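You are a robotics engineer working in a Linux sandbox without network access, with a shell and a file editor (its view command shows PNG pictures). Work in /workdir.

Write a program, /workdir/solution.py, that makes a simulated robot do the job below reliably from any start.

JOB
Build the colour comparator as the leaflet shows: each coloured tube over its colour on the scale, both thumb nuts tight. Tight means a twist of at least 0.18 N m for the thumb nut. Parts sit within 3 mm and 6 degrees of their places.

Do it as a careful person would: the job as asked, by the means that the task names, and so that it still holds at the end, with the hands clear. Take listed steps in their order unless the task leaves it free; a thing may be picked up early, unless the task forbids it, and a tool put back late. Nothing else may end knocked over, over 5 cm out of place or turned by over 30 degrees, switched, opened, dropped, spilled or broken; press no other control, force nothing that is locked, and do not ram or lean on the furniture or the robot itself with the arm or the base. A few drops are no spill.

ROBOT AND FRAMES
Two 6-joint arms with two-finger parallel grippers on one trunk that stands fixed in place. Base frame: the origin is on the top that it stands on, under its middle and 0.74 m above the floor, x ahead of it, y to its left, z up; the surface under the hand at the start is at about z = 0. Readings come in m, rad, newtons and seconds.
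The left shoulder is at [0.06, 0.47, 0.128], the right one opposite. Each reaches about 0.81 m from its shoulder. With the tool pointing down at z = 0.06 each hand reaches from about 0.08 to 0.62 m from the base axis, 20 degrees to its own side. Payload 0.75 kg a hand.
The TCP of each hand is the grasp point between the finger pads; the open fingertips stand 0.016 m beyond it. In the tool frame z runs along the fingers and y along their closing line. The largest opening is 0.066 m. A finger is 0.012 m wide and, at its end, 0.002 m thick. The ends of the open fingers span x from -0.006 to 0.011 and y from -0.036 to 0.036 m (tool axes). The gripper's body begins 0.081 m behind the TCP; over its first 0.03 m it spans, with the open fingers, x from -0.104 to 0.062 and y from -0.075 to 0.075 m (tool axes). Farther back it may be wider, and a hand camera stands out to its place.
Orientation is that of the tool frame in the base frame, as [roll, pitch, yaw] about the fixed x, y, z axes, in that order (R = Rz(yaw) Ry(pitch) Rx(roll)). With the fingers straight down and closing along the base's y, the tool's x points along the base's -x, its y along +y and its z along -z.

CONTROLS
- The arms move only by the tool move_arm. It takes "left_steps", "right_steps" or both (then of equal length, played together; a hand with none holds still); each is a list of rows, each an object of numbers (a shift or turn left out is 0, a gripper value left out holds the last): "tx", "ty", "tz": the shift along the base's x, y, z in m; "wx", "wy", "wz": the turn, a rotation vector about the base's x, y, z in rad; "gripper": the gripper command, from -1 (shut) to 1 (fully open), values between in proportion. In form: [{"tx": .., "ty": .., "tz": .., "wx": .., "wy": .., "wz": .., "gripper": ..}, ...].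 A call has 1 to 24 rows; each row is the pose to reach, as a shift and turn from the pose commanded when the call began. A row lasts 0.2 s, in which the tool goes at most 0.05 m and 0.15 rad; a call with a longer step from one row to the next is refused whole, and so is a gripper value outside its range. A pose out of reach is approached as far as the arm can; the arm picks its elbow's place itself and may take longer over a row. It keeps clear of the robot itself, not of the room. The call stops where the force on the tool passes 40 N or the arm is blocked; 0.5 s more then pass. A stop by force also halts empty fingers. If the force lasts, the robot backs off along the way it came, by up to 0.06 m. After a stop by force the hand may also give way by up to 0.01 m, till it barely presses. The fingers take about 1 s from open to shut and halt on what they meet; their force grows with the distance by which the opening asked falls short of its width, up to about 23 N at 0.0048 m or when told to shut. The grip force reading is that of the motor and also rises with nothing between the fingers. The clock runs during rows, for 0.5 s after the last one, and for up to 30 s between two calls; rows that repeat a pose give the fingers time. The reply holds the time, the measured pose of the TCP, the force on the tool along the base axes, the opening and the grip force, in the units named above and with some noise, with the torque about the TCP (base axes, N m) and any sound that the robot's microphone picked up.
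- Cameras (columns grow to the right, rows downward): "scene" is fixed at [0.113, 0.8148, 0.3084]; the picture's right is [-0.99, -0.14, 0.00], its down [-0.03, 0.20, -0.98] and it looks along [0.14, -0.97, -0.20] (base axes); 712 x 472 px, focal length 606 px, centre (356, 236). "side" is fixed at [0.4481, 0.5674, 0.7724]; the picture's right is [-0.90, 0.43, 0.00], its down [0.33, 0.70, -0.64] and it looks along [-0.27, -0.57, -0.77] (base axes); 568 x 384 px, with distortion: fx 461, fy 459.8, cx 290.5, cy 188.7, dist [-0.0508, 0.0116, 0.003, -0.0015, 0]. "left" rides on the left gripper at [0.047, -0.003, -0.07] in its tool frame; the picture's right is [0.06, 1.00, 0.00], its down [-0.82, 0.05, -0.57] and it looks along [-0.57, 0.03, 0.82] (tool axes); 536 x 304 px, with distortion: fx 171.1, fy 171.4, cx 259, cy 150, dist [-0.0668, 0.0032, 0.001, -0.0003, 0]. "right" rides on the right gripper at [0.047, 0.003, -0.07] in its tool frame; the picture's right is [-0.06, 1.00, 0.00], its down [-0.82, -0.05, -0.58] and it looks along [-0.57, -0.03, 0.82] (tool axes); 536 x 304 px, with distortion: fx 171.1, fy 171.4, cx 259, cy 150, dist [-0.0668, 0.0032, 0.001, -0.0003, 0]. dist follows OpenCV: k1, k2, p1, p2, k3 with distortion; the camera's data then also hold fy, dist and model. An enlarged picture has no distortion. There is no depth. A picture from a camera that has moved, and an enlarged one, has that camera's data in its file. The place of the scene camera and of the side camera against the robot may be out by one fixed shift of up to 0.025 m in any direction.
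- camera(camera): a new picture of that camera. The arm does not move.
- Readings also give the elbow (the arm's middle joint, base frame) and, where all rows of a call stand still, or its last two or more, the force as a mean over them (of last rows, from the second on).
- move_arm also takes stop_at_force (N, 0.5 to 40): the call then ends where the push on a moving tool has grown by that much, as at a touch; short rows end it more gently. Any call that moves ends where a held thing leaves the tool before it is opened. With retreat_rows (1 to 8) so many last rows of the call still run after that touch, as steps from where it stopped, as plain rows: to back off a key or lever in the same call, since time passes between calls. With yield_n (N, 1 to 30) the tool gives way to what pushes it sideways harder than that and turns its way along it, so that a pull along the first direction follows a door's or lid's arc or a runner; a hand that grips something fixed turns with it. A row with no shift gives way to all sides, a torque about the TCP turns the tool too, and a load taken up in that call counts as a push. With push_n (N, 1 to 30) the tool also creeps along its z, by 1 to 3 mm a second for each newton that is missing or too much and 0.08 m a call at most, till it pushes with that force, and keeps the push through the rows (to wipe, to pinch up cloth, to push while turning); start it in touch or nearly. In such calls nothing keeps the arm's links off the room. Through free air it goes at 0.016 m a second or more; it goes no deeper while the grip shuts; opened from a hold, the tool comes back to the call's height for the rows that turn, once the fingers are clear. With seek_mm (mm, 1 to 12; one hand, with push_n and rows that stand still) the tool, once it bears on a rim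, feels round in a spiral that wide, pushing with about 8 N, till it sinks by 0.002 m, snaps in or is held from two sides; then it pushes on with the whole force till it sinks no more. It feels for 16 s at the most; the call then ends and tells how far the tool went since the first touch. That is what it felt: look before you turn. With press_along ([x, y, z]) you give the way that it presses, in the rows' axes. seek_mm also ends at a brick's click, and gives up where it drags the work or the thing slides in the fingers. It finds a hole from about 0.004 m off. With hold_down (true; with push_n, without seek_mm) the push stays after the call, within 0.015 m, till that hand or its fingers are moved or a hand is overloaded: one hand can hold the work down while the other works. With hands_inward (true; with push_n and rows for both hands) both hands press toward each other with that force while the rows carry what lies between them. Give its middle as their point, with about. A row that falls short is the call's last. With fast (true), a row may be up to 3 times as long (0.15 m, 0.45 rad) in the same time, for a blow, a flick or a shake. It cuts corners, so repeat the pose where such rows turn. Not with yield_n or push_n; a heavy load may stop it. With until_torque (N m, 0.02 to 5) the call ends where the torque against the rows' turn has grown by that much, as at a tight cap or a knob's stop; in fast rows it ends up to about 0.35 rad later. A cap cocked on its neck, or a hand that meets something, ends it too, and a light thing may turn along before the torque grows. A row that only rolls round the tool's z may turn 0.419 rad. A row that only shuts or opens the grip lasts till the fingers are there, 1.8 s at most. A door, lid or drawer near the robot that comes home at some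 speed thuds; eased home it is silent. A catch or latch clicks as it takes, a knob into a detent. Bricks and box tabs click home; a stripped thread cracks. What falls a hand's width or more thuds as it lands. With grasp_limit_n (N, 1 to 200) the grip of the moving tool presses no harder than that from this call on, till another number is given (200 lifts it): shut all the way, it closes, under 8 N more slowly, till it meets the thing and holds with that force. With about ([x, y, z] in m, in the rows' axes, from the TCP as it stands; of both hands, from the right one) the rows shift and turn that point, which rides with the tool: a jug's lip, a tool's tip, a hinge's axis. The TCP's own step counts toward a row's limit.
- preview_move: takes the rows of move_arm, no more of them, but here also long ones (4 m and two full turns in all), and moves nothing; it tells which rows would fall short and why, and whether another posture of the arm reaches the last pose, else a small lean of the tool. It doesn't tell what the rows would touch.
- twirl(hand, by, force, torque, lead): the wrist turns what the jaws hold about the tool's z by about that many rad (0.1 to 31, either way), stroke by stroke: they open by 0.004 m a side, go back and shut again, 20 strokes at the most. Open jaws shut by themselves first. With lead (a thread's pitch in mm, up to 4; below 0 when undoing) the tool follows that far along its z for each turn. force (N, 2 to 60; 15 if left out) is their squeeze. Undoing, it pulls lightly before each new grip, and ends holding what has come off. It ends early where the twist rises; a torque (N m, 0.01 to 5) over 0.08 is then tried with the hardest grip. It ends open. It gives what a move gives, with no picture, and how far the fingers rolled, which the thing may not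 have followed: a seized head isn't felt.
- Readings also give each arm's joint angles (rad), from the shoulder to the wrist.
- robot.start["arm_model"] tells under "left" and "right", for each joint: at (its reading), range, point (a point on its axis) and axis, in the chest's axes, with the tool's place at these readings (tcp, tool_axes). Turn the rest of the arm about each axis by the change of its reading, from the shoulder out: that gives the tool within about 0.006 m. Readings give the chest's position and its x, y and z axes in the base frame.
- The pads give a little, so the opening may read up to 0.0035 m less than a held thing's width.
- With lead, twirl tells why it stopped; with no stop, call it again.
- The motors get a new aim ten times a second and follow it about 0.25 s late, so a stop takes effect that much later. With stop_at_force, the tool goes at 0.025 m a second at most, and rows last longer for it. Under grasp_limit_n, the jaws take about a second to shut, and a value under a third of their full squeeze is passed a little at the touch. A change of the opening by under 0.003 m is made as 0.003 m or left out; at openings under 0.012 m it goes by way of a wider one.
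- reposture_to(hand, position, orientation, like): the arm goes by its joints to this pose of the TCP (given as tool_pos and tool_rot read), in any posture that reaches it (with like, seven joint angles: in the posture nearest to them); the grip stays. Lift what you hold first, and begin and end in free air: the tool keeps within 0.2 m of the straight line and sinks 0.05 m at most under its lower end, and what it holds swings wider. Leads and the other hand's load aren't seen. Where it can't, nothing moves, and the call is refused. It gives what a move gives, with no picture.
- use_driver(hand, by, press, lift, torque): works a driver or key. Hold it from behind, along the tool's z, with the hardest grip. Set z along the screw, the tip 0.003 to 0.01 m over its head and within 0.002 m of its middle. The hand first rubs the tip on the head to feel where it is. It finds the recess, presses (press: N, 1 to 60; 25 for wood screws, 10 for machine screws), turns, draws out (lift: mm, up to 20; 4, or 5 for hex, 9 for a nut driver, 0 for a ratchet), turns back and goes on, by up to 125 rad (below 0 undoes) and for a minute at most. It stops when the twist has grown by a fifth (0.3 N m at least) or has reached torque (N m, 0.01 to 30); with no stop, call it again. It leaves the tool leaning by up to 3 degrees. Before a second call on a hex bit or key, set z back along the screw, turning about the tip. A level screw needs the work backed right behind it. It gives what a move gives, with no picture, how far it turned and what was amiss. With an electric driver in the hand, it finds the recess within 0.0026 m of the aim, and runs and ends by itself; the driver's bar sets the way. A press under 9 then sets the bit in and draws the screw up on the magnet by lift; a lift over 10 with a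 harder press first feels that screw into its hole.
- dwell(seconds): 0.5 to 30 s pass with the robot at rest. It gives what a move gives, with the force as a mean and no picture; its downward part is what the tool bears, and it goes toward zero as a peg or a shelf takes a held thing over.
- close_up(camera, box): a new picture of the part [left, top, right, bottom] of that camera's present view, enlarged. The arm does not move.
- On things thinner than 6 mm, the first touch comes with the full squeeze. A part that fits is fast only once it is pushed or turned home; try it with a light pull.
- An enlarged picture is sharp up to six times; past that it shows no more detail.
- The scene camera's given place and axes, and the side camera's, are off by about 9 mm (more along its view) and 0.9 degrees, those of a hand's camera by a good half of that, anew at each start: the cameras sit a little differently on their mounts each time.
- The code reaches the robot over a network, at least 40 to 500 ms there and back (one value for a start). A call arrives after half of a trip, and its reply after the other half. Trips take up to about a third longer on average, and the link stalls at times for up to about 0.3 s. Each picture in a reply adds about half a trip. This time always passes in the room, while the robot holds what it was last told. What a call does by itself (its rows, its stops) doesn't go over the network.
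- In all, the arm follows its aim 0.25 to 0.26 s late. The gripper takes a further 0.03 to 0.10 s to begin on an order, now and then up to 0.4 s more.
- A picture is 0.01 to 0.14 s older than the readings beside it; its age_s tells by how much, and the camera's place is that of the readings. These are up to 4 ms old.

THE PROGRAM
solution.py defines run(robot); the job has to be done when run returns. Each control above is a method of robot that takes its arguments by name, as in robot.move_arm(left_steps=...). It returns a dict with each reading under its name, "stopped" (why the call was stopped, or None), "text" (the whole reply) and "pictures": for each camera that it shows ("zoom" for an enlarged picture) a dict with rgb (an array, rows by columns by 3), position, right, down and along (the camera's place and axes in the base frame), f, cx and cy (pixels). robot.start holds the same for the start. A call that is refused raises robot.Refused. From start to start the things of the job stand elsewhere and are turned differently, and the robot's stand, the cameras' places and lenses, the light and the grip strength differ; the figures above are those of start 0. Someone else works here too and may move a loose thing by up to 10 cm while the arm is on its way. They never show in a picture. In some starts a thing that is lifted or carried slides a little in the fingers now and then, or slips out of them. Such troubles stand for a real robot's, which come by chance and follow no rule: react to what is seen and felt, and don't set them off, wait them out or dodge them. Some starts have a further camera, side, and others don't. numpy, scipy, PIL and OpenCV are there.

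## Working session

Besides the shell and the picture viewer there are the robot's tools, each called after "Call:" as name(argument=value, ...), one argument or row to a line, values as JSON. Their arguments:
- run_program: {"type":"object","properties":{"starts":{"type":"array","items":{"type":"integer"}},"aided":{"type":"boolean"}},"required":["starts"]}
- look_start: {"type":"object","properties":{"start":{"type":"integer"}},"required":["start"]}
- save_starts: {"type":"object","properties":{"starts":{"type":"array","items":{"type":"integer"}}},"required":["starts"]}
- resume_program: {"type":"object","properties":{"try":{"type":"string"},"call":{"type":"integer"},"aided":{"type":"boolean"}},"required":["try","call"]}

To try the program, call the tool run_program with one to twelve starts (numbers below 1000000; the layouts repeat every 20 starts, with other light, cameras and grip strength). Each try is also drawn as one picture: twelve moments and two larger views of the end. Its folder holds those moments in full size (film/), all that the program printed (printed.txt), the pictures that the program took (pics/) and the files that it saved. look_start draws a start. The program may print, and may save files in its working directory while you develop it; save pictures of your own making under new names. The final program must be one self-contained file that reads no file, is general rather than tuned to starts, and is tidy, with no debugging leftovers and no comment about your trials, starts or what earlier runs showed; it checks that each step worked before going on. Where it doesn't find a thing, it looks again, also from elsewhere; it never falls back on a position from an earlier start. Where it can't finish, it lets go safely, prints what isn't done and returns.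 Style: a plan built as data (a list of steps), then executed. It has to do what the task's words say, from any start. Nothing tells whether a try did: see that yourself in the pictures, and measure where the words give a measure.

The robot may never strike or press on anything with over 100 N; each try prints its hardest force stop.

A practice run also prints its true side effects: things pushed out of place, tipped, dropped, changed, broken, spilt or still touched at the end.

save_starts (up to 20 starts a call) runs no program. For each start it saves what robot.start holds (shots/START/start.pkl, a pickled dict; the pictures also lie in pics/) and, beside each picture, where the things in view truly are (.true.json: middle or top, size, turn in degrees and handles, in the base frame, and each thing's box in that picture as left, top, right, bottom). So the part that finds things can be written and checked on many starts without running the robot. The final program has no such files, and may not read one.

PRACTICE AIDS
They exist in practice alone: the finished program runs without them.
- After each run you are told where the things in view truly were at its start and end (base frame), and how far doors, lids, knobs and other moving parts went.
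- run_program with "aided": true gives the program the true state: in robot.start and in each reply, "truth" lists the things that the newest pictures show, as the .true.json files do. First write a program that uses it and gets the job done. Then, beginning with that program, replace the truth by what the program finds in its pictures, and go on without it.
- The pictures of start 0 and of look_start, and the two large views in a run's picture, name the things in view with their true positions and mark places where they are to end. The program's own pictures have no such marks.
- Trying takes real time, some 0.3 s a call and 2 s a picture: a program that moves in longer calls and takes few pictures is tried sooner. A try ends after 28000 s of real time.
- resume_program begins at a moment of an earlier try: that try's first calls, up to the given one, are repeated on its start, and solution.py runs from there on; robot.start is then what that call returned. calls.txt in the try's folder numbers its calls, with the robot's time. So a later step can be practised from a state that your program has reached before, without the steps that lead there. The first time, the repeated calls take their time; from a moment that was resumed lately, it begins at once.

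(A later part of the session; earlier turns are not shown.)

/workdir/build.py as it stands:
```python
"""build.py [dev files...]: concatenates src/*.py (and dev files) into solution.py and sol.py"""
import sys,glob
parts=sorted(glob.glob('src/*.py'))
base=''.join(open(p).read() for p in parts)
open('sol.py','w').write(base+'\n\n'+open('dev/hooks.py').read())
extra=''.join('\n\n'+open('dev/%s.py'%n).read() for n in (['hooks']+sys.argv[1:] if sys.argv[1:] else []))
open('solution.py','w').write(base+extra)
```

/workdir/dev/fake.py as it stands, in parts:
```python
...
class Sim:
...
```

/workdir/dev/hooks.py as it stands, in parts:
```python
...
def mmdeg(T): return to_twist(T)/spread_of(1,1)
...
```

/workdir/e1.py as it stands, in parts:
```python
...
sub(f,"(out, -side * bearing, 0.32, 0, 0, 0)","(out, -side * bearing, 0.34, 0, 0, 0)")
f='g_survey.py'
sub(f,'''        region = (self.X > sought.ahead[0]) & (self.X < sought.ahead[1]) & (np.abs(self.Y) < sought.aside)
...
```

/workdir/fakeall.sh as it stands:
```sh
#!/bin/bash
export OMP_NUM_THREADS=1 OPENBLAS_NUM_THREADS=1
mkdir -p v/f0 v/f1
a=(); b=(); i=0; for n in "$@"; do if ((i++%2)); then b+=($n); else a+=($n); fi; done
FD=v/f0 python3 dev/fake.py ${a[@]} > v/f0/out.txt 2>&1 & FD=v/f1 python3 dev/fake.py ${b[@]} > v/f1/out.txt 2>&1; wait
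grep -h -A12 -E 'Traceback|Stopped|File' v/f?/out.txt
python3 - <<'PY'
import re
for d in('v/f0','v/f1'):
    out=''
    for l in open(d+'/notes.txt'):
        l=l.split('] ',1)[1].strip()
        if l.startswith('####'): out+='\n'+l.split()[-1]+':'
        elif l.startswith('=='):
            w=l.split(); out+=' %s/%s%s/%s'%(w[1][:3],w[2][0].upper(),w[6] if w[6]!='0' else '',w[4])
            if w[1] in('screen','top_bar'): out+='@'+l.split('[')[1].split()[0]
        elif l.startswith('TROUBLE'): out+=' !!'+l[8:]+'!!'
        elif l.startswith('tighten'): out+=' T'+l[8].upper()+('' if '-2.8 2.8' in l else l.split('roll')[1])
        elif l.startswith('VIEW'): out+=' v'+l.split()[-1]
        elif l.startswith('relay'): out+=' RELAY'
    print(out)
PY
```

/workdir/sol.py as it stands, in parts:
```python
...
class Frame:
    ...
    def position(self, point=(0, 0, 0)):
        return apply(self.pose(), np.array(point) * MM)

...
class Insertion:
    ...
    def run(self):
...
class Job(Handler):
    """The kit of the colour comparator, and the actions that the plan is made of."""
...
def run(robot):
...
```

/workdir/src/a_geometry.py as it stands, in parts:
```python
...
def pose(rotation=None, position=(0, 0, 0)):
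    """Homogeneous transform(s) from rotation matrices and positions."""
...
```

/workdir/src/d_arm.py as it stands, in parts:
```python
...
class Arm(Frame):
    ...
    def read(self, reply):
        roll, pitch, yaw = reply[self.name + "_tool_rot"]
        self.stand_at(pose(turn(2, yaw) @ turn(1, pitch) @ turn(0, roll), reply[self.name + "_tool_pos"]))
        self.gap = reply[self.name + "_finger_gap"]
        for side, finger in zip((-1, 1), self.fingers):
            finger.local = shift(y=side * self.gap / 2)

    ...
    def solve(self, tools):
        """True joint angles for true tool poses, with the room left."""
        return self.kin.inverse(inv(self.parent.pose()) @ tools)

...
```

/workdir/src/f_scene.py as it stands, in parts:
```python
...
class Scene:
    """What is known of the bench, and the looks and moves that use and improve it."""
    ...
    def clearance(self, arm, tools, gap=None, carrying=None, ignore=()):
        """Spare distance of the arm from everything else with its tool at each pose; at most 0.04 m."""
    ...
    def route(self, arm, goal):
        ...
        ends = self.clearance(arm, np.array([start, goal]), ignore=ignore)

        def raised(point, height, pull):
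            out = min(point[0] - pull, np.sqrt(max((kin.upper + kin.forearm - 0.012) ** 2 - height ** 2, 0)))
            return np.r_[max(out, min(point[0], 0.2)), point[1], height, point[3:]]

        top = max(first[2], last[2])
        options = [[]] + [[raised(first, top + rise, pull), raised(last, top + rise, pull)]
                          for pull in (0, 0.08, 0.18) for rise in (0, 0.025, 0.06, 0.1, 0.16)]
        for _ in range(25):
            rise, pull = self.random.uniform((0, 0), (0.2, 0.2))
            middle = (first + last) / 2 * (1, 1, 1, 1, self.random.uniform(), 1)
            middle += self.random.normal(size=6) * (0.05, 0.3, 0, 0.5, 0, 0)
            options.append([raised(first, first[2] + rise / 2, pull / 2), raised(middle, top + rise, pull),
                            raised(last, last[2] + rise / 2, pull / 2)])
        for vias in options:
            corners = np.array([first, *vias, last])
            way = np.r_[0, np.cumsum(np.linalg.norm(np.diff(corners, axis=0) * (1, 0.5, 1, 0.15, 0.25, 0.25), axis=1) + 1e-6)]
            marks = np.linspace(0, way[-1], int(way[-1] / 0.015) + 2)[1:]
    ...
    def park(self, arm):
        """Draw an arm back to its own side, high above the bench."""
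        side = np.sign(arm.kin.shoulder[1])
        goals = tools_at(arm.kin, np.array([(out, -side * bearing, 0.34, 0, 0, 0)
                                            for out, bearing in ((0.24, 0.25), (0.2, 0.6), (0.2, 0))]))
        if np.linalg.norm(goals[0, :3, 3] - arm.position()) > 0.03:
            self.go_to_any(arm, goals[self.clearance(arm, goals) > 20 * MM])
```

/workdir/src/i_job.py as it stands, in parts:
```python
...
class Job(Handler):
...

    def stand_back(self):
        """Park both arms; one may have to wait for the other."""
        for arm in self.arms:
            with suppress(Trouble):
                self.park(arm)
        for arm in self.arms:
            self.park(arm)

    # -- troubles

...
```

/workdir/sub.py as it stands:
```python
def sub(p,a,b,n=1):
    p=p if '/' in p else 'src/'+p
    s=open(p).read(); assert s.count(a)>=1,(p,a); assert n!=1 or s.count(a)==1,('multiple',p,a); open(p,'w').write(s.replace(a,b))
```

```bash
cd /workdir && cat src/h_handling.py; cat dev/fake.py
```

```text
# ---------------------------------------------------------------- picking and placing

def leading_end(tool):
    """Which end of a long part, +1 or -1 along x, the camera of a tool with this pose looks toward."""
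    return -1 if tool[0, 0] > 0 else 1


class Insertion:
    """Brings the part that an arm holds into a seat, with a look after every move."""

    def __init__(self, scene, arm, seat):
        self.scene, self.arm, self.part, self.seat, self.entry = scene, arm, arm.held, seat, seat.entry
        grasp = inv(self.part.relative())
        for self.short in (0, 2, 4, 8, 12):
            strain = scene.ways_to_put(arm, self.part, grasp, seat, self.short * MM)
            if np.isfinite(strain.min()):
                break
        else:
            raise Trouble(f"the {self.part.name} cannot be seated from this grasp")
        note('short', self.short, 'strain %.1f' % strain.min())
        self.symmetry = self.part.kind.symmetries()[strain.argmin()]
        self.lead = leading_end(self.symmetry @ grasp)
        self.cameras, self.watched_from, self.aside = [arm], [], np.eye(4)

    def goal(self, stage):
        return self.seat.pose() @ self.aside @ self.entry.pose(stage, self.lead) @ self.symmetry

    def tool_for(self, stage):
        return self.goal(stage) @ inv(self.part.relative())

    def miss(self, stage):
        """By how many mm both ends of the part lie off a stage, in the seat's axes."""
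        ends = np.array([(side * self.entry.span / 2 * MM, 0, 0) for side in (-1, 1)])
        out = (apply(self.part.pose(), ends) - apply(self.goal(stage), ends)) @ self.seat.pose()[:3, :3] / MM  # dev
        note('miss', stage, out.ravel()[:6 if self.entry.span else 3], 'lean %.1f' % (lean(inv(self.goal(stage)) @ self.part.pose()) / DEG), 'sd', doubt(self))
        return (apply(self.part.pose(), ends) - apply(self.goal(stage), ends)) @ self.seat.pose()[:3, :3] / MM

    def move(self, stage, speed, free=False):
        self.arm.slide(self.tool_for(stage), speed, free)

    def watch(self):
        """Bring the other hand's camera to the work, to a place from which it has not watched yet."""
        other = self.arm.partner
        other.grip(FULL_GAP)
        self.scene.go_to_view(other, self.part.position(), [self.part, self.seat.holder], (0.2, 0.26, 0.33), self.watched_from)
        self.watched_from.append(other.q)
        self.cameras = [self.arm, other]

    def look(self):
        """See where the part, which may have slid in the fingers, lies against its seat."""
        scene, part, holder = self.scene, self.part, self.seat.holder
        if not part.kind.fills(self.arm.gap) and np.hypot(*self.miss(self.entry.gate)[0, :2]) < 20:
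            part.seat = self.seat
        scene.check_grip(self.arm)
        shots = {eyes: scene.photograph(eyes, part.spots()) for eyes in self.cameras}

        def seen(frame, noise, tries):
            frame.blur(noise)
            return any([scene.register(eyes, views, [frame], tries) for eyes, views in shots.items()])

        if holder and not (seen(holder, spread_of((0.15, 0.15, 0), (0, 0, 0.05)), 4) or seen(holder, scene.NUDGE, 16)):
            raise scene.missing(holder)
        if not any(seen(part, part.pad_noise((slide, 0.03, slide), (0.03, slide, 0.03)), tries)
                   for slide, tries in ((0.7, 3), (4, 16))):
            raise Trouble(f"the {part.name} is not seen in the fingers")

    def line_up(self):
        """Come down to the gate, always from above so that the joints trail alike, till the aim is good."""
        for attempt in range(7):
            self.move(self.entry.hover, 0.04, free=True)
            self.move(self.entry.gate, 0.025, free=True)
            self.look()
            if np.hypot(*self.miss(self.entry.gate)[:, :2].T).max() < self.entry.tolerance * (1 + 0.15 * attempt):
                return

    def sink(self):
        """Go in stage by stage. Where the part sticks, draw it out again and return False."""
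        for stage in self.entry.inside:
            self.move(stage, 0.02)
            self.look()
            if self.miss(stage)[:, 2].max() > self.entry.lag:
                rise = self.miss(self.entry.gate)[:, 2].min() * -MM
                self.arm.slide(shift(z=rise + 3 * MM) @ self.arm.pose(), 0.03)
                note('JAM')
                return False
        self.move((0, 0, self.short + 2, 0), 0.04)
        self.move((0, 0, self.short - 3, 0), 0.02)
        return True

    def run(self):
        scene, arm, holder = self.scene, self.arm, self.seat.holder
        scene.park(arm.partner)
        scene.go_to(arm, self.tool_for(self.entry.above), rest=1)
        note('own view', holder and scene.view_merit(arm, self.tool_for(self.entry.gate), [holder]))
        if holder and (self.entry.watched or arm.shunned or scene.view_merit(arm, self.tool_for(self.entry.gate), [holder]) < -0.7):
            self.watch()
        self.look()
        for jams in range(5):
            self.line_up()
            if self.sink():
                return
            if len(self.cameras) == 1 or jams == 2:
                self.watch()
                self.look()
            self.aside = shift(*scene.random.normal(size=2) * 0.25 * jams * MM)
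        raise Trouble(f"the {self.part.name} did not go in")


class Handler(Surveyor):
    """Picks parts up and puts them into their seats."""

    HOVER = 35 * MM
    NUDGE = spread_of((3, 3, 0), (0, 0, 1))

    # -- choosing

    def strain(self, arm, tools, gap, ignore):
        """How awkward each way (a row of tool poses) is for the arm; infinite where it cannot go."""
        ignore = [*ignore, *arm.partner.body()]
        joints, room = arm.solve(tools)
        room = room.min(1)
        strain = np.where(room > 0.03, 0.05 / (room + 0.02).clip(0.01) + 0.25 * np.abs(joints[:, 0, 3])
                          + 0.03 * np.abs(joints[:, 0, 5]) + likeness(joints[:, 0], arm.shunned), np.inf)
        spare = np.full(len(tools), np.inf)
        for stage in range(tools.shape[1]):
            open_ways = np.flatnonzero(np.isfinite(strain) & (spare > 1 * MM))
            if len(open_ways):
                found = self.clearance(arm, tools[open_ways, stage], gap, carrying=[], ignore=ignore)
                spare[open_ways] = np.minimum(spare[open_ways], found)
        return np.where(spare > 1 * MM, strain + 4 * MM / spare.clip(1 * MM), np.inf)

    def ways_to_take(self, arm, part, grasp):
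        """The strain of taking the part with this grasp, for each of its symmetries."""
        tools = part.pose() @ part.kind.symmetries() @ grasp
        top = max(self.HOVER, part.seat.entry.hover[2] * MM)
        return self.strain(arm, shift(z=np.array([0, 0.5, 1]) * top) @ tools[:, None], part.kind.opening * MM, [part])

    def ways_to_put(self, arm, part, grasp, seat, short=0):
        """The strain of seating the part from this grasp, or of ending so much short, for each of its symmetries."""
        ways, entry = [], seat.entry
        for symmetry in part.kind.symmetries():
            lead = leading_end(symmetry @ grasp)
            stages = [shift(z=short), entry.pose(entry.gate, lead), entry.pose(entry.above, lead)]
            ways.append(seat.pose() @ stages @ symmetry @ grasp)
        return self.strain(arm, np.array(ways), (part.kind.width + 8) * MM, [part])

    def choose_grasp(self, part, seat):
        """The least strain with which one arm can bring the part to the seat, that arm, and its grasp."""
        best = (np.inf, None, None)
        for grasp, cost in zip(*part.kind.grasps()):
            for arm in self.arms:
                if cost + 0.5 < best[0]:
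                    strain = cost + self.ways_to_take(arm, part, grasp).min()
                    if strain < best[0]:
                        strain += self.ways_to_put(arm, part, grasp, seat).min()
                    if strain < best[0]:
                        best = (strain, arm, grasp)
        return best

    # -- checking

    def jostle(self, part):
        """Allow for a touch on the part having shifted what it stands in."""
        if part.parent is not None:
            part.parent.blur(spread_of((0.5, 0.5, 0), (0, 0, 0.15)))

    def spot(self, arm, part):
        """Look at a standing part and its holder, allowing for a small shift. Tells whether it was seen."""
        views, frames = self.photograph(arm, part.spots()), part.with_holder()
        if part in self.register(arm, views, frames, 8, share=0.6):
            return True
        part.blur(part.kind.seated * 1.5)
        frames[0].blur(self.NUDGE)
        return part in self.register(arm, views, frames, 16)

    def aim_at(self, arm, part):
        if not self.spot(arm, part):
            raise self.missing(part)

    def check_grip(self, arm):
        if not arm.held.kind.fills(arm.gap):
            raise Trouble(f"the {arm.held.name} has left the fingers")

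    def sits(self, arm, part, seat):
        """Whether a look, if need be from elsewhere, shows the part in the seat."""
        postures = []
        self.jostle(part)
        while not (self.spot(arm, part) and seat.holds(part)):
            note('not seated', mmdeg(inv(seat.pose()) @ part.pose()))
            if len(postures) == 2:
                return False
            postures.append(arm.q)
            part.blur(part.kind.seated)
            self.park(arm.partner)
            self.go_to_view(arm, apply(part.pose(), part.shape.centre), part.with_holder(), unlike=postures)
        note('seated', mmdeg(inv(seat.pose()) @ part.pose()))
        return True

    # -- taking and leaving

    def pick(self, arm, part, grasp):
        kind = part.kind
        self.park(arm.partner)
        arm.grip(kind.opening * MM, grasp_limit_n=200)
        part.spin(kind.symmetries()[self.ways_to_take(arm, part, grasp).argmin()])
        self.go_to(arm, shift(z=self.HOVER) @ part.pose() @ grasp, rest=1)
        self.aim_at(arm, part)
        arm.slide(shift(z=20 * MM) @ part.pose() @ grasp, 0.06, free=True)
        self.aim_at(arm, part)
        arm.slide(part.pose() @ grasp, 0.04)
        note('grasp err', mmdeg(inv(part.pose() @ grasp) @ arm.pose()))
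        arm.grip(0)
        if not kind.fills(arm.gap):
            raise Trouble(f"the fingers missed the {part.name}")
        off = to_twist(inv(grasp) @ inv(part.pose()) @ arm.pose()) * (1, 0, 1, 0, 1, 0)
        self.jostle(part)
        if part.parent is None:
            part.seat = Seat(None, part.pose(), FLAT)
        part.put(arm, inv(grasp @ from_twist(off)), np.zeros(6))
        part.blur(part.pad_noise((1, 0.25, 1), (0.4, 1.5, 0.3)))
        arm.held = part
        arm.slide(shift(z=part.seat.entry.hover[2] * MM) @ arm.pose(), 0.06)
        self.check_grip(arm)
        self.look(arm, [part], part.spots())
        note('in hand', mmdeg(part.relative() @ grasp), 'gap %.1f' % (arm.gap / MM))

    def let_go(self, arm, seat):
        arm.relax()
        arm.grip((arm.held.kind.width + 9) * MM)
        arm.held.settle(seat)
        arm.held = None
        arm.slide(shift(z=25 * MM) @ arm.pose(), 0.06)
        arm.synchronise()

    def place(self, arm, seat):
        part = arm.held
        Insertion(self, arm, seat).run()
        self.let_go(arm, seat)
        if not self.sits(arm, part, seat):
            raise self.missing(part)

    def transfer(self, part, seat):
        """Bring a part from where it stands, or from the hand that holds it, into the seat."""
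        if part.parent not in self.arms:
            if part.seat is seat and self.sits(self.free_arm(part.position()), part, seat):
                return
            strain, arm, grasp = self.choose_grasp(part, seat)
            if arm is None:
                raise Trouble(f"no arm can bring the {part.name} to its place")
            note('==', part.name.replace(' ', '_'), arm.name, 'strain %.1f' % strain, 'tilt %.0f' % (180 - lean(grasp) / DEG), 'at', grasp[:3, 3] / MM)
            self.pick(arm, part, grasp)
        self.place(part.parent, seat)

    def set_down(self, arm):
        """Leave what an arm holds on the nearest free spot of the bench."""
        part = arm.held
        x, y, yaw = grid(np.arange(0.14, 0.5, 0.04), np.arange(-0.4, 0.41, 0.04), np.array([0, -0.6, 0.6]))
        places = pose(turn(2, heading(part.pose()) + yaw), np.c_[x, y, 0 * x])
        places = places[np.argsort(np.linalg.norm(places[:, :3, 3] - part.position(), axis=1) + 0.1 * np.abs(yaw))]
        tools = shift(z=25 * MM) @ places @ inv(part.relative())
        tools = tools[arm.solve(tools)[1] > 0.15]
        self.go_to_any(arm, tools[self.clearance(arm, tools) > 18 * MM])
        arm.slide(shift(z=-part.position()[2] - 2 * MM) @ arm.pose(), 0.02)
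        self.let_go(arm, Seat(None, on_table(*part.position()[:2], heading(part.pose())), FLAT))

    def withdraw(self, arm):
        """Free an arm from whatever it was at, and raise it till it is clear."""
        arm.synchronise()
        if arm.held and not arm.held.kind.fills(arm.gap):
            arm.held.settle(arm.held.seat)
            arm.held = None
        if not arm.held and arm.gap < 32 * MM:
            arm.grip(arm.gap + 12 * MM, grasp_limit_n=200)
        tools = shift(z=np.arange(0, 0.14, 0.01)) @ arm.pose()
        tools = tools[:1 + np.cumprod(arm.solve(tools[1:])[1] > 0.03).sum()]
        clear = np.flatnonzero(self.clearance(arm, tools, ignore=arm.partner.body()) > 12 * MM)
        best = clear[0] if len(clear) else len(tools) - 1
        if best:
            arm.slide(tools[best], 0.05)

    # -- turning nuts

    def free_roll(self, arm, nut):
        """Tool poses round the nut's head for the longest roll that this arm can make there."""
        tool = pose(pointing(0, 0), nut.position((0, 0, NUT_GRIP_Z)))
        tools = tool @ pose(turn(2, np.linspace(-2.8, 2.8, 29) - arm.solve(tool)[0][5]))
        spare = self.clearance(arm, tools, 40 * MM, ignore=self.riders(nut.parent) + arm.partner.body())
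        free = (spare > 10 * MM) & (arm.solve(shift(z=15 * MM) @ tools)[1] > 0.03)
        return max((tools[run[free[run]]] for run in np.split(np.arange(len(tools)), np.flatnonzero(~free))), key=len)

    def centre_on(self, arm, nut):
        """Bring the open fingers round the nut's head, with the wrist's axis on the stud."""
        for attempt in range(4):
            nut.blur(spread_of((0.05, 0.05, 0.7), 0))
            self.jostle(nut)
            self.aim_at(arm, nut)
            goal = nut.position((0, 0, NUT_GRIP_Z))
            note('centre', (arm.position() - goal) / MM)
            if np.linalg.norm((arm.position() - goal) * (1, 1, 0.5)) < (1.3 + 0.3 * attempt) * MM:
                return
            arm.slide(pose(pointing(heading(arm.pose()) + np.pi, 0), goal), 0.04)
            arm.relax()

    def run_down(self, arm, nut, seat, first, last):
        """Turn the nut with a light grip, stroke by stroke, till it meets the bar. Returns the idle torque."""
        idle, turned = [], 0
        while turned < 70:
            arm.roll(first, 0.4)
            self.centre_on(arm, nut)
            arm.grip(0, grasp_limit_n=10)
            if not NUT.fills(arm.gap):
                raise Trouble("the fingers missed the nut")
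            reply = arm.roll(last, 0.3, until_torque=0.1)
            turned += max(arm.q[5] - first, 1)
            height = (inv(seat.pose()) @ nut.pose())[2, 3] / MM
            note('stroke', 'turned %.1f height %.1f' % (turned, height), reply[arm.name + "_moment"][2], (reply['stopped'] or '')[:18])
            arm.grip(38 * MM, grasp_limit_n=200)
            if not reply["stopped"]:
                idle.append(reply[arm.name + "_moment"][2])
                continue
            arm.synchronise()
            if height < 2.5:
                return np.median(idle or [0.06])
        raise Trouble("the nut does not run down")

    def pull_tight(self, arm, nut, first, idle):
        """Turn the nut on with the full grip, in small steps, till the twist is well above what is asked."""
        for _ in range(3):
            arm.roll(first + self.random.uniform(0, 0.5), 0.4)
            self.centre_on(arm, nut)
            arm.grip(0)
            twists = [0, 0]
            while len(twists) < 27 and np.mean(twists[-2:]) < 1.4 * TIGHT:
                reply = arm.send(np.tile(arm.aim + (0, 0, 0, 0, 0, 0.03), (2, 1)))
                twists.append(reply[arm.name + "_moment"][2] - idle)
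            note('twists', np.array(twists[2:]), 'friction', idle)
            arm.relax()
            arm.grip(38 * MM)
            if np.convolve(twists, (0.5, 0.5)).max() > 1.25 * TIGHT:
                return
        raise Trouble("the nut did not come tight")

    def tighten(self, nut, seat):
        rolls = {arm: self.free_roll(arm, nut) for arm in self.arms}
        arm = max(self.arms, key=lambda arm: len(rolls[arm]) - 30 * np.linalg.norm(arm.kin.shoulder - nut.position()))
        if len(rolls[arm]) < 5:
            raise Trouble("no arm has room to turn the nut")
        first, last = arm.solve(rolls[arm][[0, -1]])[0][:, 5]
        note('tighten', arm.name, 'roll %.1f %.1f' % (first, last))
        self.park(arm.partner)
        arm.grip(38 * MM, grasp_limit_n=200)
        self.go_to(arm, shift(z=15 * MM) @ rolls[arm][0], rest=1)
        self.pull_tight(arm, nut, first, self.run_down(arm, nut, seat, first, last))
        arm.slide(shift(z=18 * MM) @ arm.pose(), 0.06)
        arm.synchronise()
        if not self.sits(arm, nut, seat):
            raise self.missing(nut)
"""kinematic stand-in for the robot: no pictures; looks succeed at once"""
import sys; sys.path.insert(0,'.')
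import solution as M
from solution import *
from scipy.spatial.transform import Rotation as Ro
class Sim:
    class Refused(Exception): pass
    def __init__(s,n):
        s.start=pickle.load(open('shots/%d/start.pkl'%n,'rb')); s.n=n; s.r={k:v for k,v in s.start.items() if k not in('pictures','arm_model','truth')}; s.rows=0; s.width=0.0
        s.cmd={h:pose(Ro.from_euler('xyz',s.r[h+'_tool_rot']).as_matrix(),s.r[h+'_tool_pos']) for h in('left','right')}
    def out(s):
        for h,T in s.cmd.items(): s.r[h+'_tool_pos']=T[:3,3].tolist(); s.r[h+'_tool_rot']=Ro.from_matrix(T[:3,:3]).as_euler('xyz').tolist()
        return dict(s.r)
    def move_arm(s,**k):
        for h in s.cmd:
            if h+'_steps' in k:
                prev=np.zeros(6); assert len(k[h+'_steps'])<=24
                for row in k[h+'_steps']:
                    x=np.array([row[a] for a in('tx','ty','tz','wx','wy','wz')]); s.rows+=1
                    assert np.linalg.norm(x[:3]-prev[:3])<0.05 and (Ro.from_rotvec(x[3:])*Ro.from_rotvec(prev[3:]).inv()).magnitude()<0.15,(x,prev); prev=x
                    if 'gripper' in row: s.r[h+'_finger_gap']=0.033*(row['gripper']+1) or s.width
                T=s.cmd[h]; s.cmd[h]=pose(Ro.from_rotvec(x[3:]).as_matrix()@T[:3,:3],T[:3,3]+x[:3])
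        return s.out()
    def reposture_to(s,hand,position,orientation,like):
        s.cmd[hand]=pose(Ro.from_euler('xyz',orientation).as_matrix(),position); return s.out()
M.Arm.SAG=0; M.Arm.FRICTION=np.zeros(6)
M.Scene.look=lambda self,arm,frames,*a,**k:list(frames)
M.Scene.photograph=lambda *a,**k:[None]
M.Scene.register=lambda self,arm,views,frames,*a,**k:list(frames)
M.Scene.fit=lambda self,arm,views,frames,*a:(0,0,0,np.ones((1,3)))
DEV['dir']=os.environ.get('FD','v')
def run_down(self,arm,nut,seat,first,last):
    self.centre_on(arm,nut); nut.put(seat.holder,seat.local,np.zeros(6))
M.Handler.run_down=run_down; M.Handler.pull_tight=lambda *a:None
LEAF=pickle.load(open('dev/leaflets.pkl','rb'))
def candidates(S,thing):
    T=layout_truth(S.robot.r.n)
    if thing is S.leaflet: return [LEAF[S.robot.r.n]]
    t=truths(T,{'comparator block':'comparator block','tube rack':'red standard tube','parts rest':'top bar','thumb nut':'thumb nut'}[thing.name])[[t for t in S.things if t.name==thing.name].index(thing)]
    return [on_table(*t['centre'][:2],t['yaw']*DEG)]
M.Surveyor.candidates=candidates
def read_colours(S,holder,patches,side):
    target=apply(holder.pose(),np.mean(patches,(0,1))*MM); arm=S.free_arm(target); S.park(arm.partner)
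    side=holder.pose()[:3,:3]@side; S.go_to_view(arm,target,[holder],side=side); d=arm.camera.position()-target
    note('VIEW',holder.name,'%.0f'%(np.arccos(d@side/np.linalg.norm(d))/DEG))
    return dict(zip(HUES,range(7) if holder is S.block else (4,0,7,2,5,1,3)))
M.Surveyor.read_colours=read_colours
_pick=M.Handler.pick
def pick(self,arm,part,grasp):
    self.robot.r.width=(part.kind.width-1.2)*MM; _pick(self,arm,part,grasp)
M.Handler.pick=pick
def perform(S,step):
    try: step.action(S,*step.arguments)
    except Trouble as e:
        note('TROUBLE',e)
        if any(a.held for a in S.arms): raise
M.Job.perform=perform
if __name__=='__main__':
    open(DEV['dir']+'/notes.txt','w')
    for n in map(int,sys.argv[1:]):
        note('#### layout',n); s=Sim(n); M.run(s); print(n,'rows',s.rows)
```

```bash
cd /workdir && sed -i "s/if k not in('pictures','arm_model','truth')}; s.rows=0/if k not in('pictures','arm_model','truth')}; s.r.setdefault('text',''); s.r.setdefault('stopped',None); s.rows=0/" dev/fake.py && python3 build.py main && time ./fakeall.sh $(seq 0 19)
```

```text
Stopped: the right arm found no free way. Not done: set a thumb nut on the right stud; screw the right thumb nut tight; make sure that the left nut has stayed tight; put a long cell in at TEST; put a long cell in at BLANK; take the hands clear.
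calls 1715 cpu 88
10 rows 1708
The colour comparator is built.
calls 2013 cpu 106
12 rows 2063
The colour comparator is built.
calls 2320 cpu 122
14 rows 2218
The colour comparator is built.
calls 2625 cpu 136
16 rows 2114
The colour comparator is built.

0: v4 v1 scr/R/1.7@2. red/L/1.4 ora/L/1.4 yel/L/1.4 gre/L/1.4 tea/L15/1.6 blu/L15/1.6 pur/L15/1.7 top/R/1.2@-2. thu/R15/2.0 TL thu/R/1.7 TR TL lon/L30/1.4 lon/L45/3.0
2: v4 v2 scr/R/1.7@2. red/L30/2.4 ora/L15/2.3 yel/L15/2.1 gre/L15/1.7 tea/L15/1.6 blu/L15/1.6 pur/L/1.5 top/R/1.2@2. thu/R/1.7 TR thu/R15/2.0 TL TR lon/L15/0.7 lon/L15/0.9
4: v4 v1 scr/R/1.7@2. red/L/1.4 ora/L/1.4 yel/L/1.4 gre/L15/1.6 tea/L15/1.6 blu/L30/2.2 pur/L30/2.3 top/R/1.2@-2. thu/R/1.7 TL thu/R/1.7 TR TL lon/R45/2.4 lon/L55/4.1
6: v4 v23 !!no arm can bring the screen to its place!! red/L/0.7 ora/L/0.8 yel/L/0.7 gre/L/0.8 tea/L/0.7 blu/L/0.7 pur/L/0.7 top/L10/3.7@0.58 thu/L30/2.8 TL thu/R30/2.7 !!no arm has room to turn the nut!! TL lon/L15/0.6 lon/L15/1.0
8: v4 v22 scr/R/1.8@2. red/L/1.4 ora/L/1.4 yel/L/1.4 gre/L/1.5 tea/L15/1.6 blu/L15/1.6 pur/L15/1.9 top/R/1.2@-2. thu/R/1.7 TL thu/R15/2.1 TR TL lon/L30/1.8 lon/R45/2.8
10: v4 v4 scr/R/1.8@2. red/L/1.5 ora/L/1.4 yel/L/1.4 gre/L/1.4 tea/L/1.3 blu/L/1.3 pur/L/1.3 top/R/1.3@-2. thu/R/1.7 TR thu/R30/2.7 !!the right arm found no free way!!
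12: v4 v7 scr/R/1.7@2. red/L/1.4 ora/L/1.4 yel/L/1.4 gre/L/1.4 tea/L/1.4 blu/L15/1.5 pur/L15/1.5 top/R/1.2@-2. thu/L15/2.0 TL thu/R/1.7 TR TL lon/L30/1.3 lon/R45/2.6
14: v4 v3 scr/R/1.8@2. red/L15/1.8 ora/L15/1.7 yel/L/1.9 gre/L/1.4 tea/L/1.3 blu/L/1.3 pur/L/1.3 top/R/1.3@2. thu/R/1.7 TR thu/R30/2.7 TL TR lon/L/0.5 lon/L/0.6
16: v4 v22 scr/R/1.7@2. red/L30/2.5 ora/L30/2.3 yel/L15/2.7 gre/L15/1.7 tea/L15/1.6 blu/L/1.3 pur/L/1.3 top/R/1.3@-2. thu/R/1.7 TR thu/R15/2.0 TL TR lon/L/0.5 lon/L/0.5
18: v4 v23 scr/R/1.7@2. red/L/1.4 ora/L/1.5 yel/L/1.3 gre/L/1.4 tea/L/1.3 blu/L/1.3 pur/L/1.6 top/R/1.2@-2. thu/L/1.7 TL thu/R/1.7 TR TL lon/L15/0.7 lon/L30/1.7

1: v4 v3 scr/R/1.7@2. red/L/1.4 !!the right arm found no free way!! ora/L/0.9 yel/L/1.4 gre/L/1.4 tea/L15/1.7 blu/L15/1.5 pur/L15/1.7 top/R/1.2@-2. thu/R15/2.0 TL thu/R/1.7 TR TL lon/L30/1.5 lon/R45/2.6
3: v4 v12 scr/R/1.7@2. red/L/1.4 ora/L/1.5 yel/L/1.4 gre/L/1.5 tea/L/1.5 blu/L15/1.7 pur/L15/1.6 top/R/1.2@-2. thu/R15/2.4 TL thu/R/1.7 TR TL lon/L30/1.3 lon/R45/2.8
5: v4 v22 scr/R30/2.7@-2.27 red/L/1.4 ora/L/1.4 yel/L/1.4 gre/L/1.4 tea/L/1.3 blu/L/1.3 pur/L/1.3 top/R30/2.2@2.27 thu/L30/2.6 TL thu/R/1.7 TL TL lon/L/0.5 lon/L/0.6
7: v4 v6 scr/R/1.7@2. red/L/1.4 ora/L/1.4 yel/L/1.4 gre/L/1.4 tea/L/1.3 blu/L/1.3 pur/L/1.3 top/R/1.2@-2. thu/L30/2.6 TL thu/R/1.7 TR TL lon/L15/0.6 lon/L15/0.9
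9: v4 v23 scr/R/1.7@2. red/L/1.4 ora/L/1.4 yel/L/1.3 gre/L/1.4 tea/L/1.4 blu/L15/1.5 pur/L15/1.6 top/R/1.2@-2. thu/L/1.8 TL thu/R/1.7 TR TL lon/L30/1.3 lon/R45/2.8
11: v4 v2 scr/R/1.7@2. red/L30/2.4 ora/L30/2.4 yel/L15/2.0 gre/L15/1.6 tea/L15/1.6 blu/L/1.4 pur/L/1.4 top/R/1.2@2. thu/R/1.7 TR thu/R30/2.7 TL TR lon/L/0.5 lon/L/0.6
13: v4 v27 scr/R/1.7@2. red/L30/2.3 ora/L15/1.8 yel/L15/2.0 gre/L15/1.6 tea/L15/1.6 blu/L/1.5 pur/L/1.4 top/R/1.2@-2. thu/R15/2.0 TR thu/R/1.7 TR TR lon/L15/0.6 lon/L15/0.9
15: v4 v3 scr/R/1.7@2. red/L15/1.6 ora/L15/1.6 yel/L/1.4 gre/L/1.4 tea/L/1.3 blu/L/1.3 pur/L/1.3 top/R/1.2@-2. thu/R/1.7 TR thu/L15/1.9 TL TR lon/L/0.5 lon/L/0.6
17: v4 v7 scr/R10/2.0@3.36 red/L/1.4 ora/L/1.4 yel/L/1.3 gre/L/1.4 tea/L/1.3 blu/L/1.3 pur/L/1.4 top/R/1.4@2. thu/R30/2.7 TL thu/R/1.7 TR TL lon/L30/1.3 lon/L30/1.6
19: v4 v22 scr/R/1.7@2. red/L15/1.6 ora/L15/1.8 yel/L15/2.1 gre/L15/1.8 tea/L15/1.7 blu/L15/1.6 pur/L15/1.6 top/R/1.2@-2. thu/R/1.8 TR thu/R15/2.0 TR TR lon/L15/0.7 lon/L30/1.7
real	2m40.352s
user	5m11.800s
sys	0m4.513s
```

```bash
cd /workdir && export OMP_NUM_THREADS=1 && cat > /tmp/dbg1.py <<'EOF'
import sys,os; os.environ['FD']='/tmp'; sys.path.insert(0,'/workdir/dev'); sys.path.insert(0,'/workdir')
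import fake; from fake import *
def perform(S,step):
    try: step.action(S,*step.arguments)
    except Trouble as e:
        traceback.print_exc()
        for a in S.arms: print(a.name,a.position(),a.q,S.clearance(a,a.pose()[None]))
        raise SystemExit
M.Job.perform=perform
_g=M.Scene.go_to_any
def g(S,arm,goals,rest=0):
    try: _g(S,arm,goals,rest)
    except Trouble:
        print('goals',len(goals),[ (mmdeg(t)[:3],S.clearance(arm,t[None]),arm.solve(t)) for t in goals[:3]]); raise
M.Scene.go_to_any=g
M.run(Sim(int(sys.argv[1])))
EOF
(python3 /tmp/dbg1.py 1 2>&1 | grep -v '^    ' | tail -22) & (python3 /tmp/dbg1.py 10 2>&1 | grep -v '^    '| tail -22 > /tmp/o10); wait; cat /tmp/o10; grep -h 'own view' v/f?/notes.txt | awk '{printf "%.1f ",$4}' | fold -w 200
```

```text
Traceback (most recent call last):
  File "/tmp/dbg1.py", line 4, in perform
  File "/workdir/solution.py", line 1902, in install
  File "/workdir/solution.py", line 1709, in transfer
  File "/workdir/dev/fake.py", line 50, in pick
  File "/workdir/solution.py", line 1661, in pick
  File "/workdir/solution.py", line 1255, in park
  File "/tmp/dbg1.py", line 12, in g
  File "/workdir/solution.py", line 1243, in go_to_any
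solution.Trouble: the right arm found no free way
goals 3 [(array([ 292.54, -410.62,  268.28]), array([0.04]), (array([ 0.25, -0.38,  1.82, -0.  ,  1.7 ,  0.  ]), np.float64(0.49619578376570694))), (array([ 225.07, -357.07,  268.28]), array([0.04]), (array([ 0.6 , -0.51,  1.92,  0.  ,  1.74, -0.  ]), np.float64(0.4625617691902302))), (array([ 260.  , -470.  ,  268.28]), array([0.04]), (array([ 0.  , -0.51,  1.92,  0.  ,  1.74,  0.  ]), np.float64(0.4625617691902302)))]
left [0.18 0.   0.18] [-1.57  0.31  1.46  0.72  1.28 -1.55] [0.02]
right [ 0.32 -0.02  0.1 ] [ 1.05  0.59  1.13 -0.    1.41 -1.06] [0.01]
Traceback (most recent call last):
  File "/tmp/dbg1.py", line 4, in perform
  File "/workdir/solution.py", line 1902, in install
  File "/workdir/solution.py", line 1710, in transfer
  File "/workdir/solution.py", line 1695, in place
  File "/workdir/solution.py", line 1551, in run
  File "/workdir/solution.py", line 1247, in go_to
  File "/tmp/dbg1.py", line 12, in g
  File "/workdir/solution.py", line 1243, in go_to_any
solution.Trouble: the right arm found no free way
goals 1 [(array([129.7 , 156.65, 151.36]), array([0.01]), (array([ 1.45,  0.66,  0.93,  0.04,  1.03, -0.08]), np.float64(0.5621055215126824)))]
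left [0.29 0.41 0.27] [-0.25 -0.38  1.82 -0.    1.7   0.  ] [0.04]
right [ 0.16 -0.37  0.05] [ 1.25 -0.21  2.57 -0.33  1.22  2.67] [0.01]
1.1 1.2 1.4 0.6 0.6 -0.0 -0.0 0.1 -1.8 -1.2 -0.4 -1.2 -1.8 1.4 0.3 0.7 0.6 0.8 0.8 0.4 0.2 -1.4 -0.4 -1.2 0.6 -0.6 0.9 1.1 1.3 1.5 0.9 0.7 -0.3 -0.2 -1.8 -1.1 -0.3 -1.8 -1.8 2.6 2.5 1.7 1.4 1.2 1.0 0.
8 -1.8 2.0 0.7 -0.9 -1.0 1.3 1.8 1.8 1.1 1.2 0.0 -0.0 0.2 -1.6 1.7 0.5 -1.0 -0.9 1.3 0.3 0.1 0.6 0.9 1.0 1.1 0.2 -1.5 1.8 0.0 0.9 1.1 1.3 0.6 0.6 0.6 -0.0 0.1 -1.8 0.1 -0.4 -1.3 -1.0 1.4 0.3 0.5 0.6 0
.2 0.2 0.2 0.1 -1.5 -0.2 -0.8 -0.5 0.0 1.4 0.0 0.3 0.3 0.6 0.8 1.2 1.4 -1.8 0.0 -0.5 -0.3 0.1 0.6 1.1 1.4 0.7 0.6 0.6 0.7 0.6 -1.5 -0.5 -0.5 -1.1 -1.4 0.9 3.0 1.7 1.3 0.8 0.6 0.4 -1.8 -0.3 0.5 -1.1 -1
.2 0.9 1.3 1.4 0.6 0.6 1.1 -0.0 0.1 -1.8 -1.2 0.4 -1.2 -0.9 0.5 1.2 0.4 0.6 0.6 0.6 0.7 0.6 -1.8 0.1 -0.4 -0.8 -0.9 0.5 1.2 1.4 0.7 0.6 0.6 0.8 0.7 -1.5 2.3 -0.2 -0.8 -1.0 0.5 1.3 1.4 0.7 0.7 0.6 -0.0
 0.1 -1.6 -0.5 -0.5 -1.3 -1.0 1.4 0.2 0.2 0.6 0.7 0.8 0.2 0.1 -1.5 -0.3 -1.2 -0.6 0.0 0.6 0.4 0.3 0.4 0.4 0.3 1.1 0.2 -1.6 -0.5 1.2 -0.3 -1.3 1.4 0.6 0.4 0.6 0.9 0.9 0.4 0.3 -1.8 1.4 0.3 -1.0 -0.1 1.6
 2.6 2.5 1.5 1.5 1.3 1.1 0.8 -1.5 -0.5 -0.2 -1.3 -1.4 0.5 0.5 0.3 0.4 0.5 0.3 0.1 0.1 -1.6 -0.6 1.8 0.8 -0.9 
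```

```bash
cd /workdir && cat > /tmp/ed.py <<'EOF'
import sys; sys.path.insert(0,'/workdir')
from sub import sub
import re
for f in ('g_survey','h_handling'):
    s=open(f'src/{f}.py').read()
    s=s.replace('self.park(arm.partner)','self.make_way(arm)').replace('scene.park(arm.partner)','scene.make_way(arm)')
    open(f'src/{f}.py','w').write(s)
s=open('src/f_scene.py').read()
s+='''
    def make_way(self, arm):
        """Park the other arm; if this one stands in its way, draw this one back first."""
        try:
            self.park(arm.partner)
        except Trouble:
            self.park(arm)
            self.park(arm.partner)

    def stand_back(self):
        self.make_way(self.left)
        self.park(self.left)
'''
open('src/f_scene.py','w').write(s)
sub('src/i_job.py','''    def stand_back(self):
        """Park both arms; one may have to wait for the other."""
        for arm in self.arms:
            with suppress(Trouble):
                self.park(arm)
        for arm in self.arms:
            self.park(arm)

''','')
sub('src/f_scene.py','for pull in (0, 0.08, 0.18) for rise','for pull in (0, 0.08, 0.18, -0.07) for rise')
sub('src/f_scene.py','self.random.uniform((0, 0), (0.2, 0.2))','self.random.uniform((0, -0.08), (0.2, 0.2))')
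EOF
python3 /tmp/ed.py && python3 build.py main && ./fakeall.sh 1 10 && grep -n 'make_way' src/*.py | wc -l
```

```text
1: v4 v3 scr/R/1.7@2. red/L/1.4 ora/L/1.4 yel/L/1.4 gre/L/1.4 tea/L/1.5 blu/L15/1.5 pur/L15/1.6 top/R/1.2@-2. thu/R15/2.0 TL thu/R/1.7 TR TL lon/L30/1.5 lon/R45/2.6

10: v4 v4 scr/R/1.8@2. red/L/1.5 ora/L/1.4 yel/L/1.4 gre/L/1.4 tea/L/1.3 blu/L/1.3 pur/L/1.3 top/R/1.3@-2. thu/R/1.7 TR thu/R30/2.7 TL TR lon/L/0.4 lon/L/0.5
10
```

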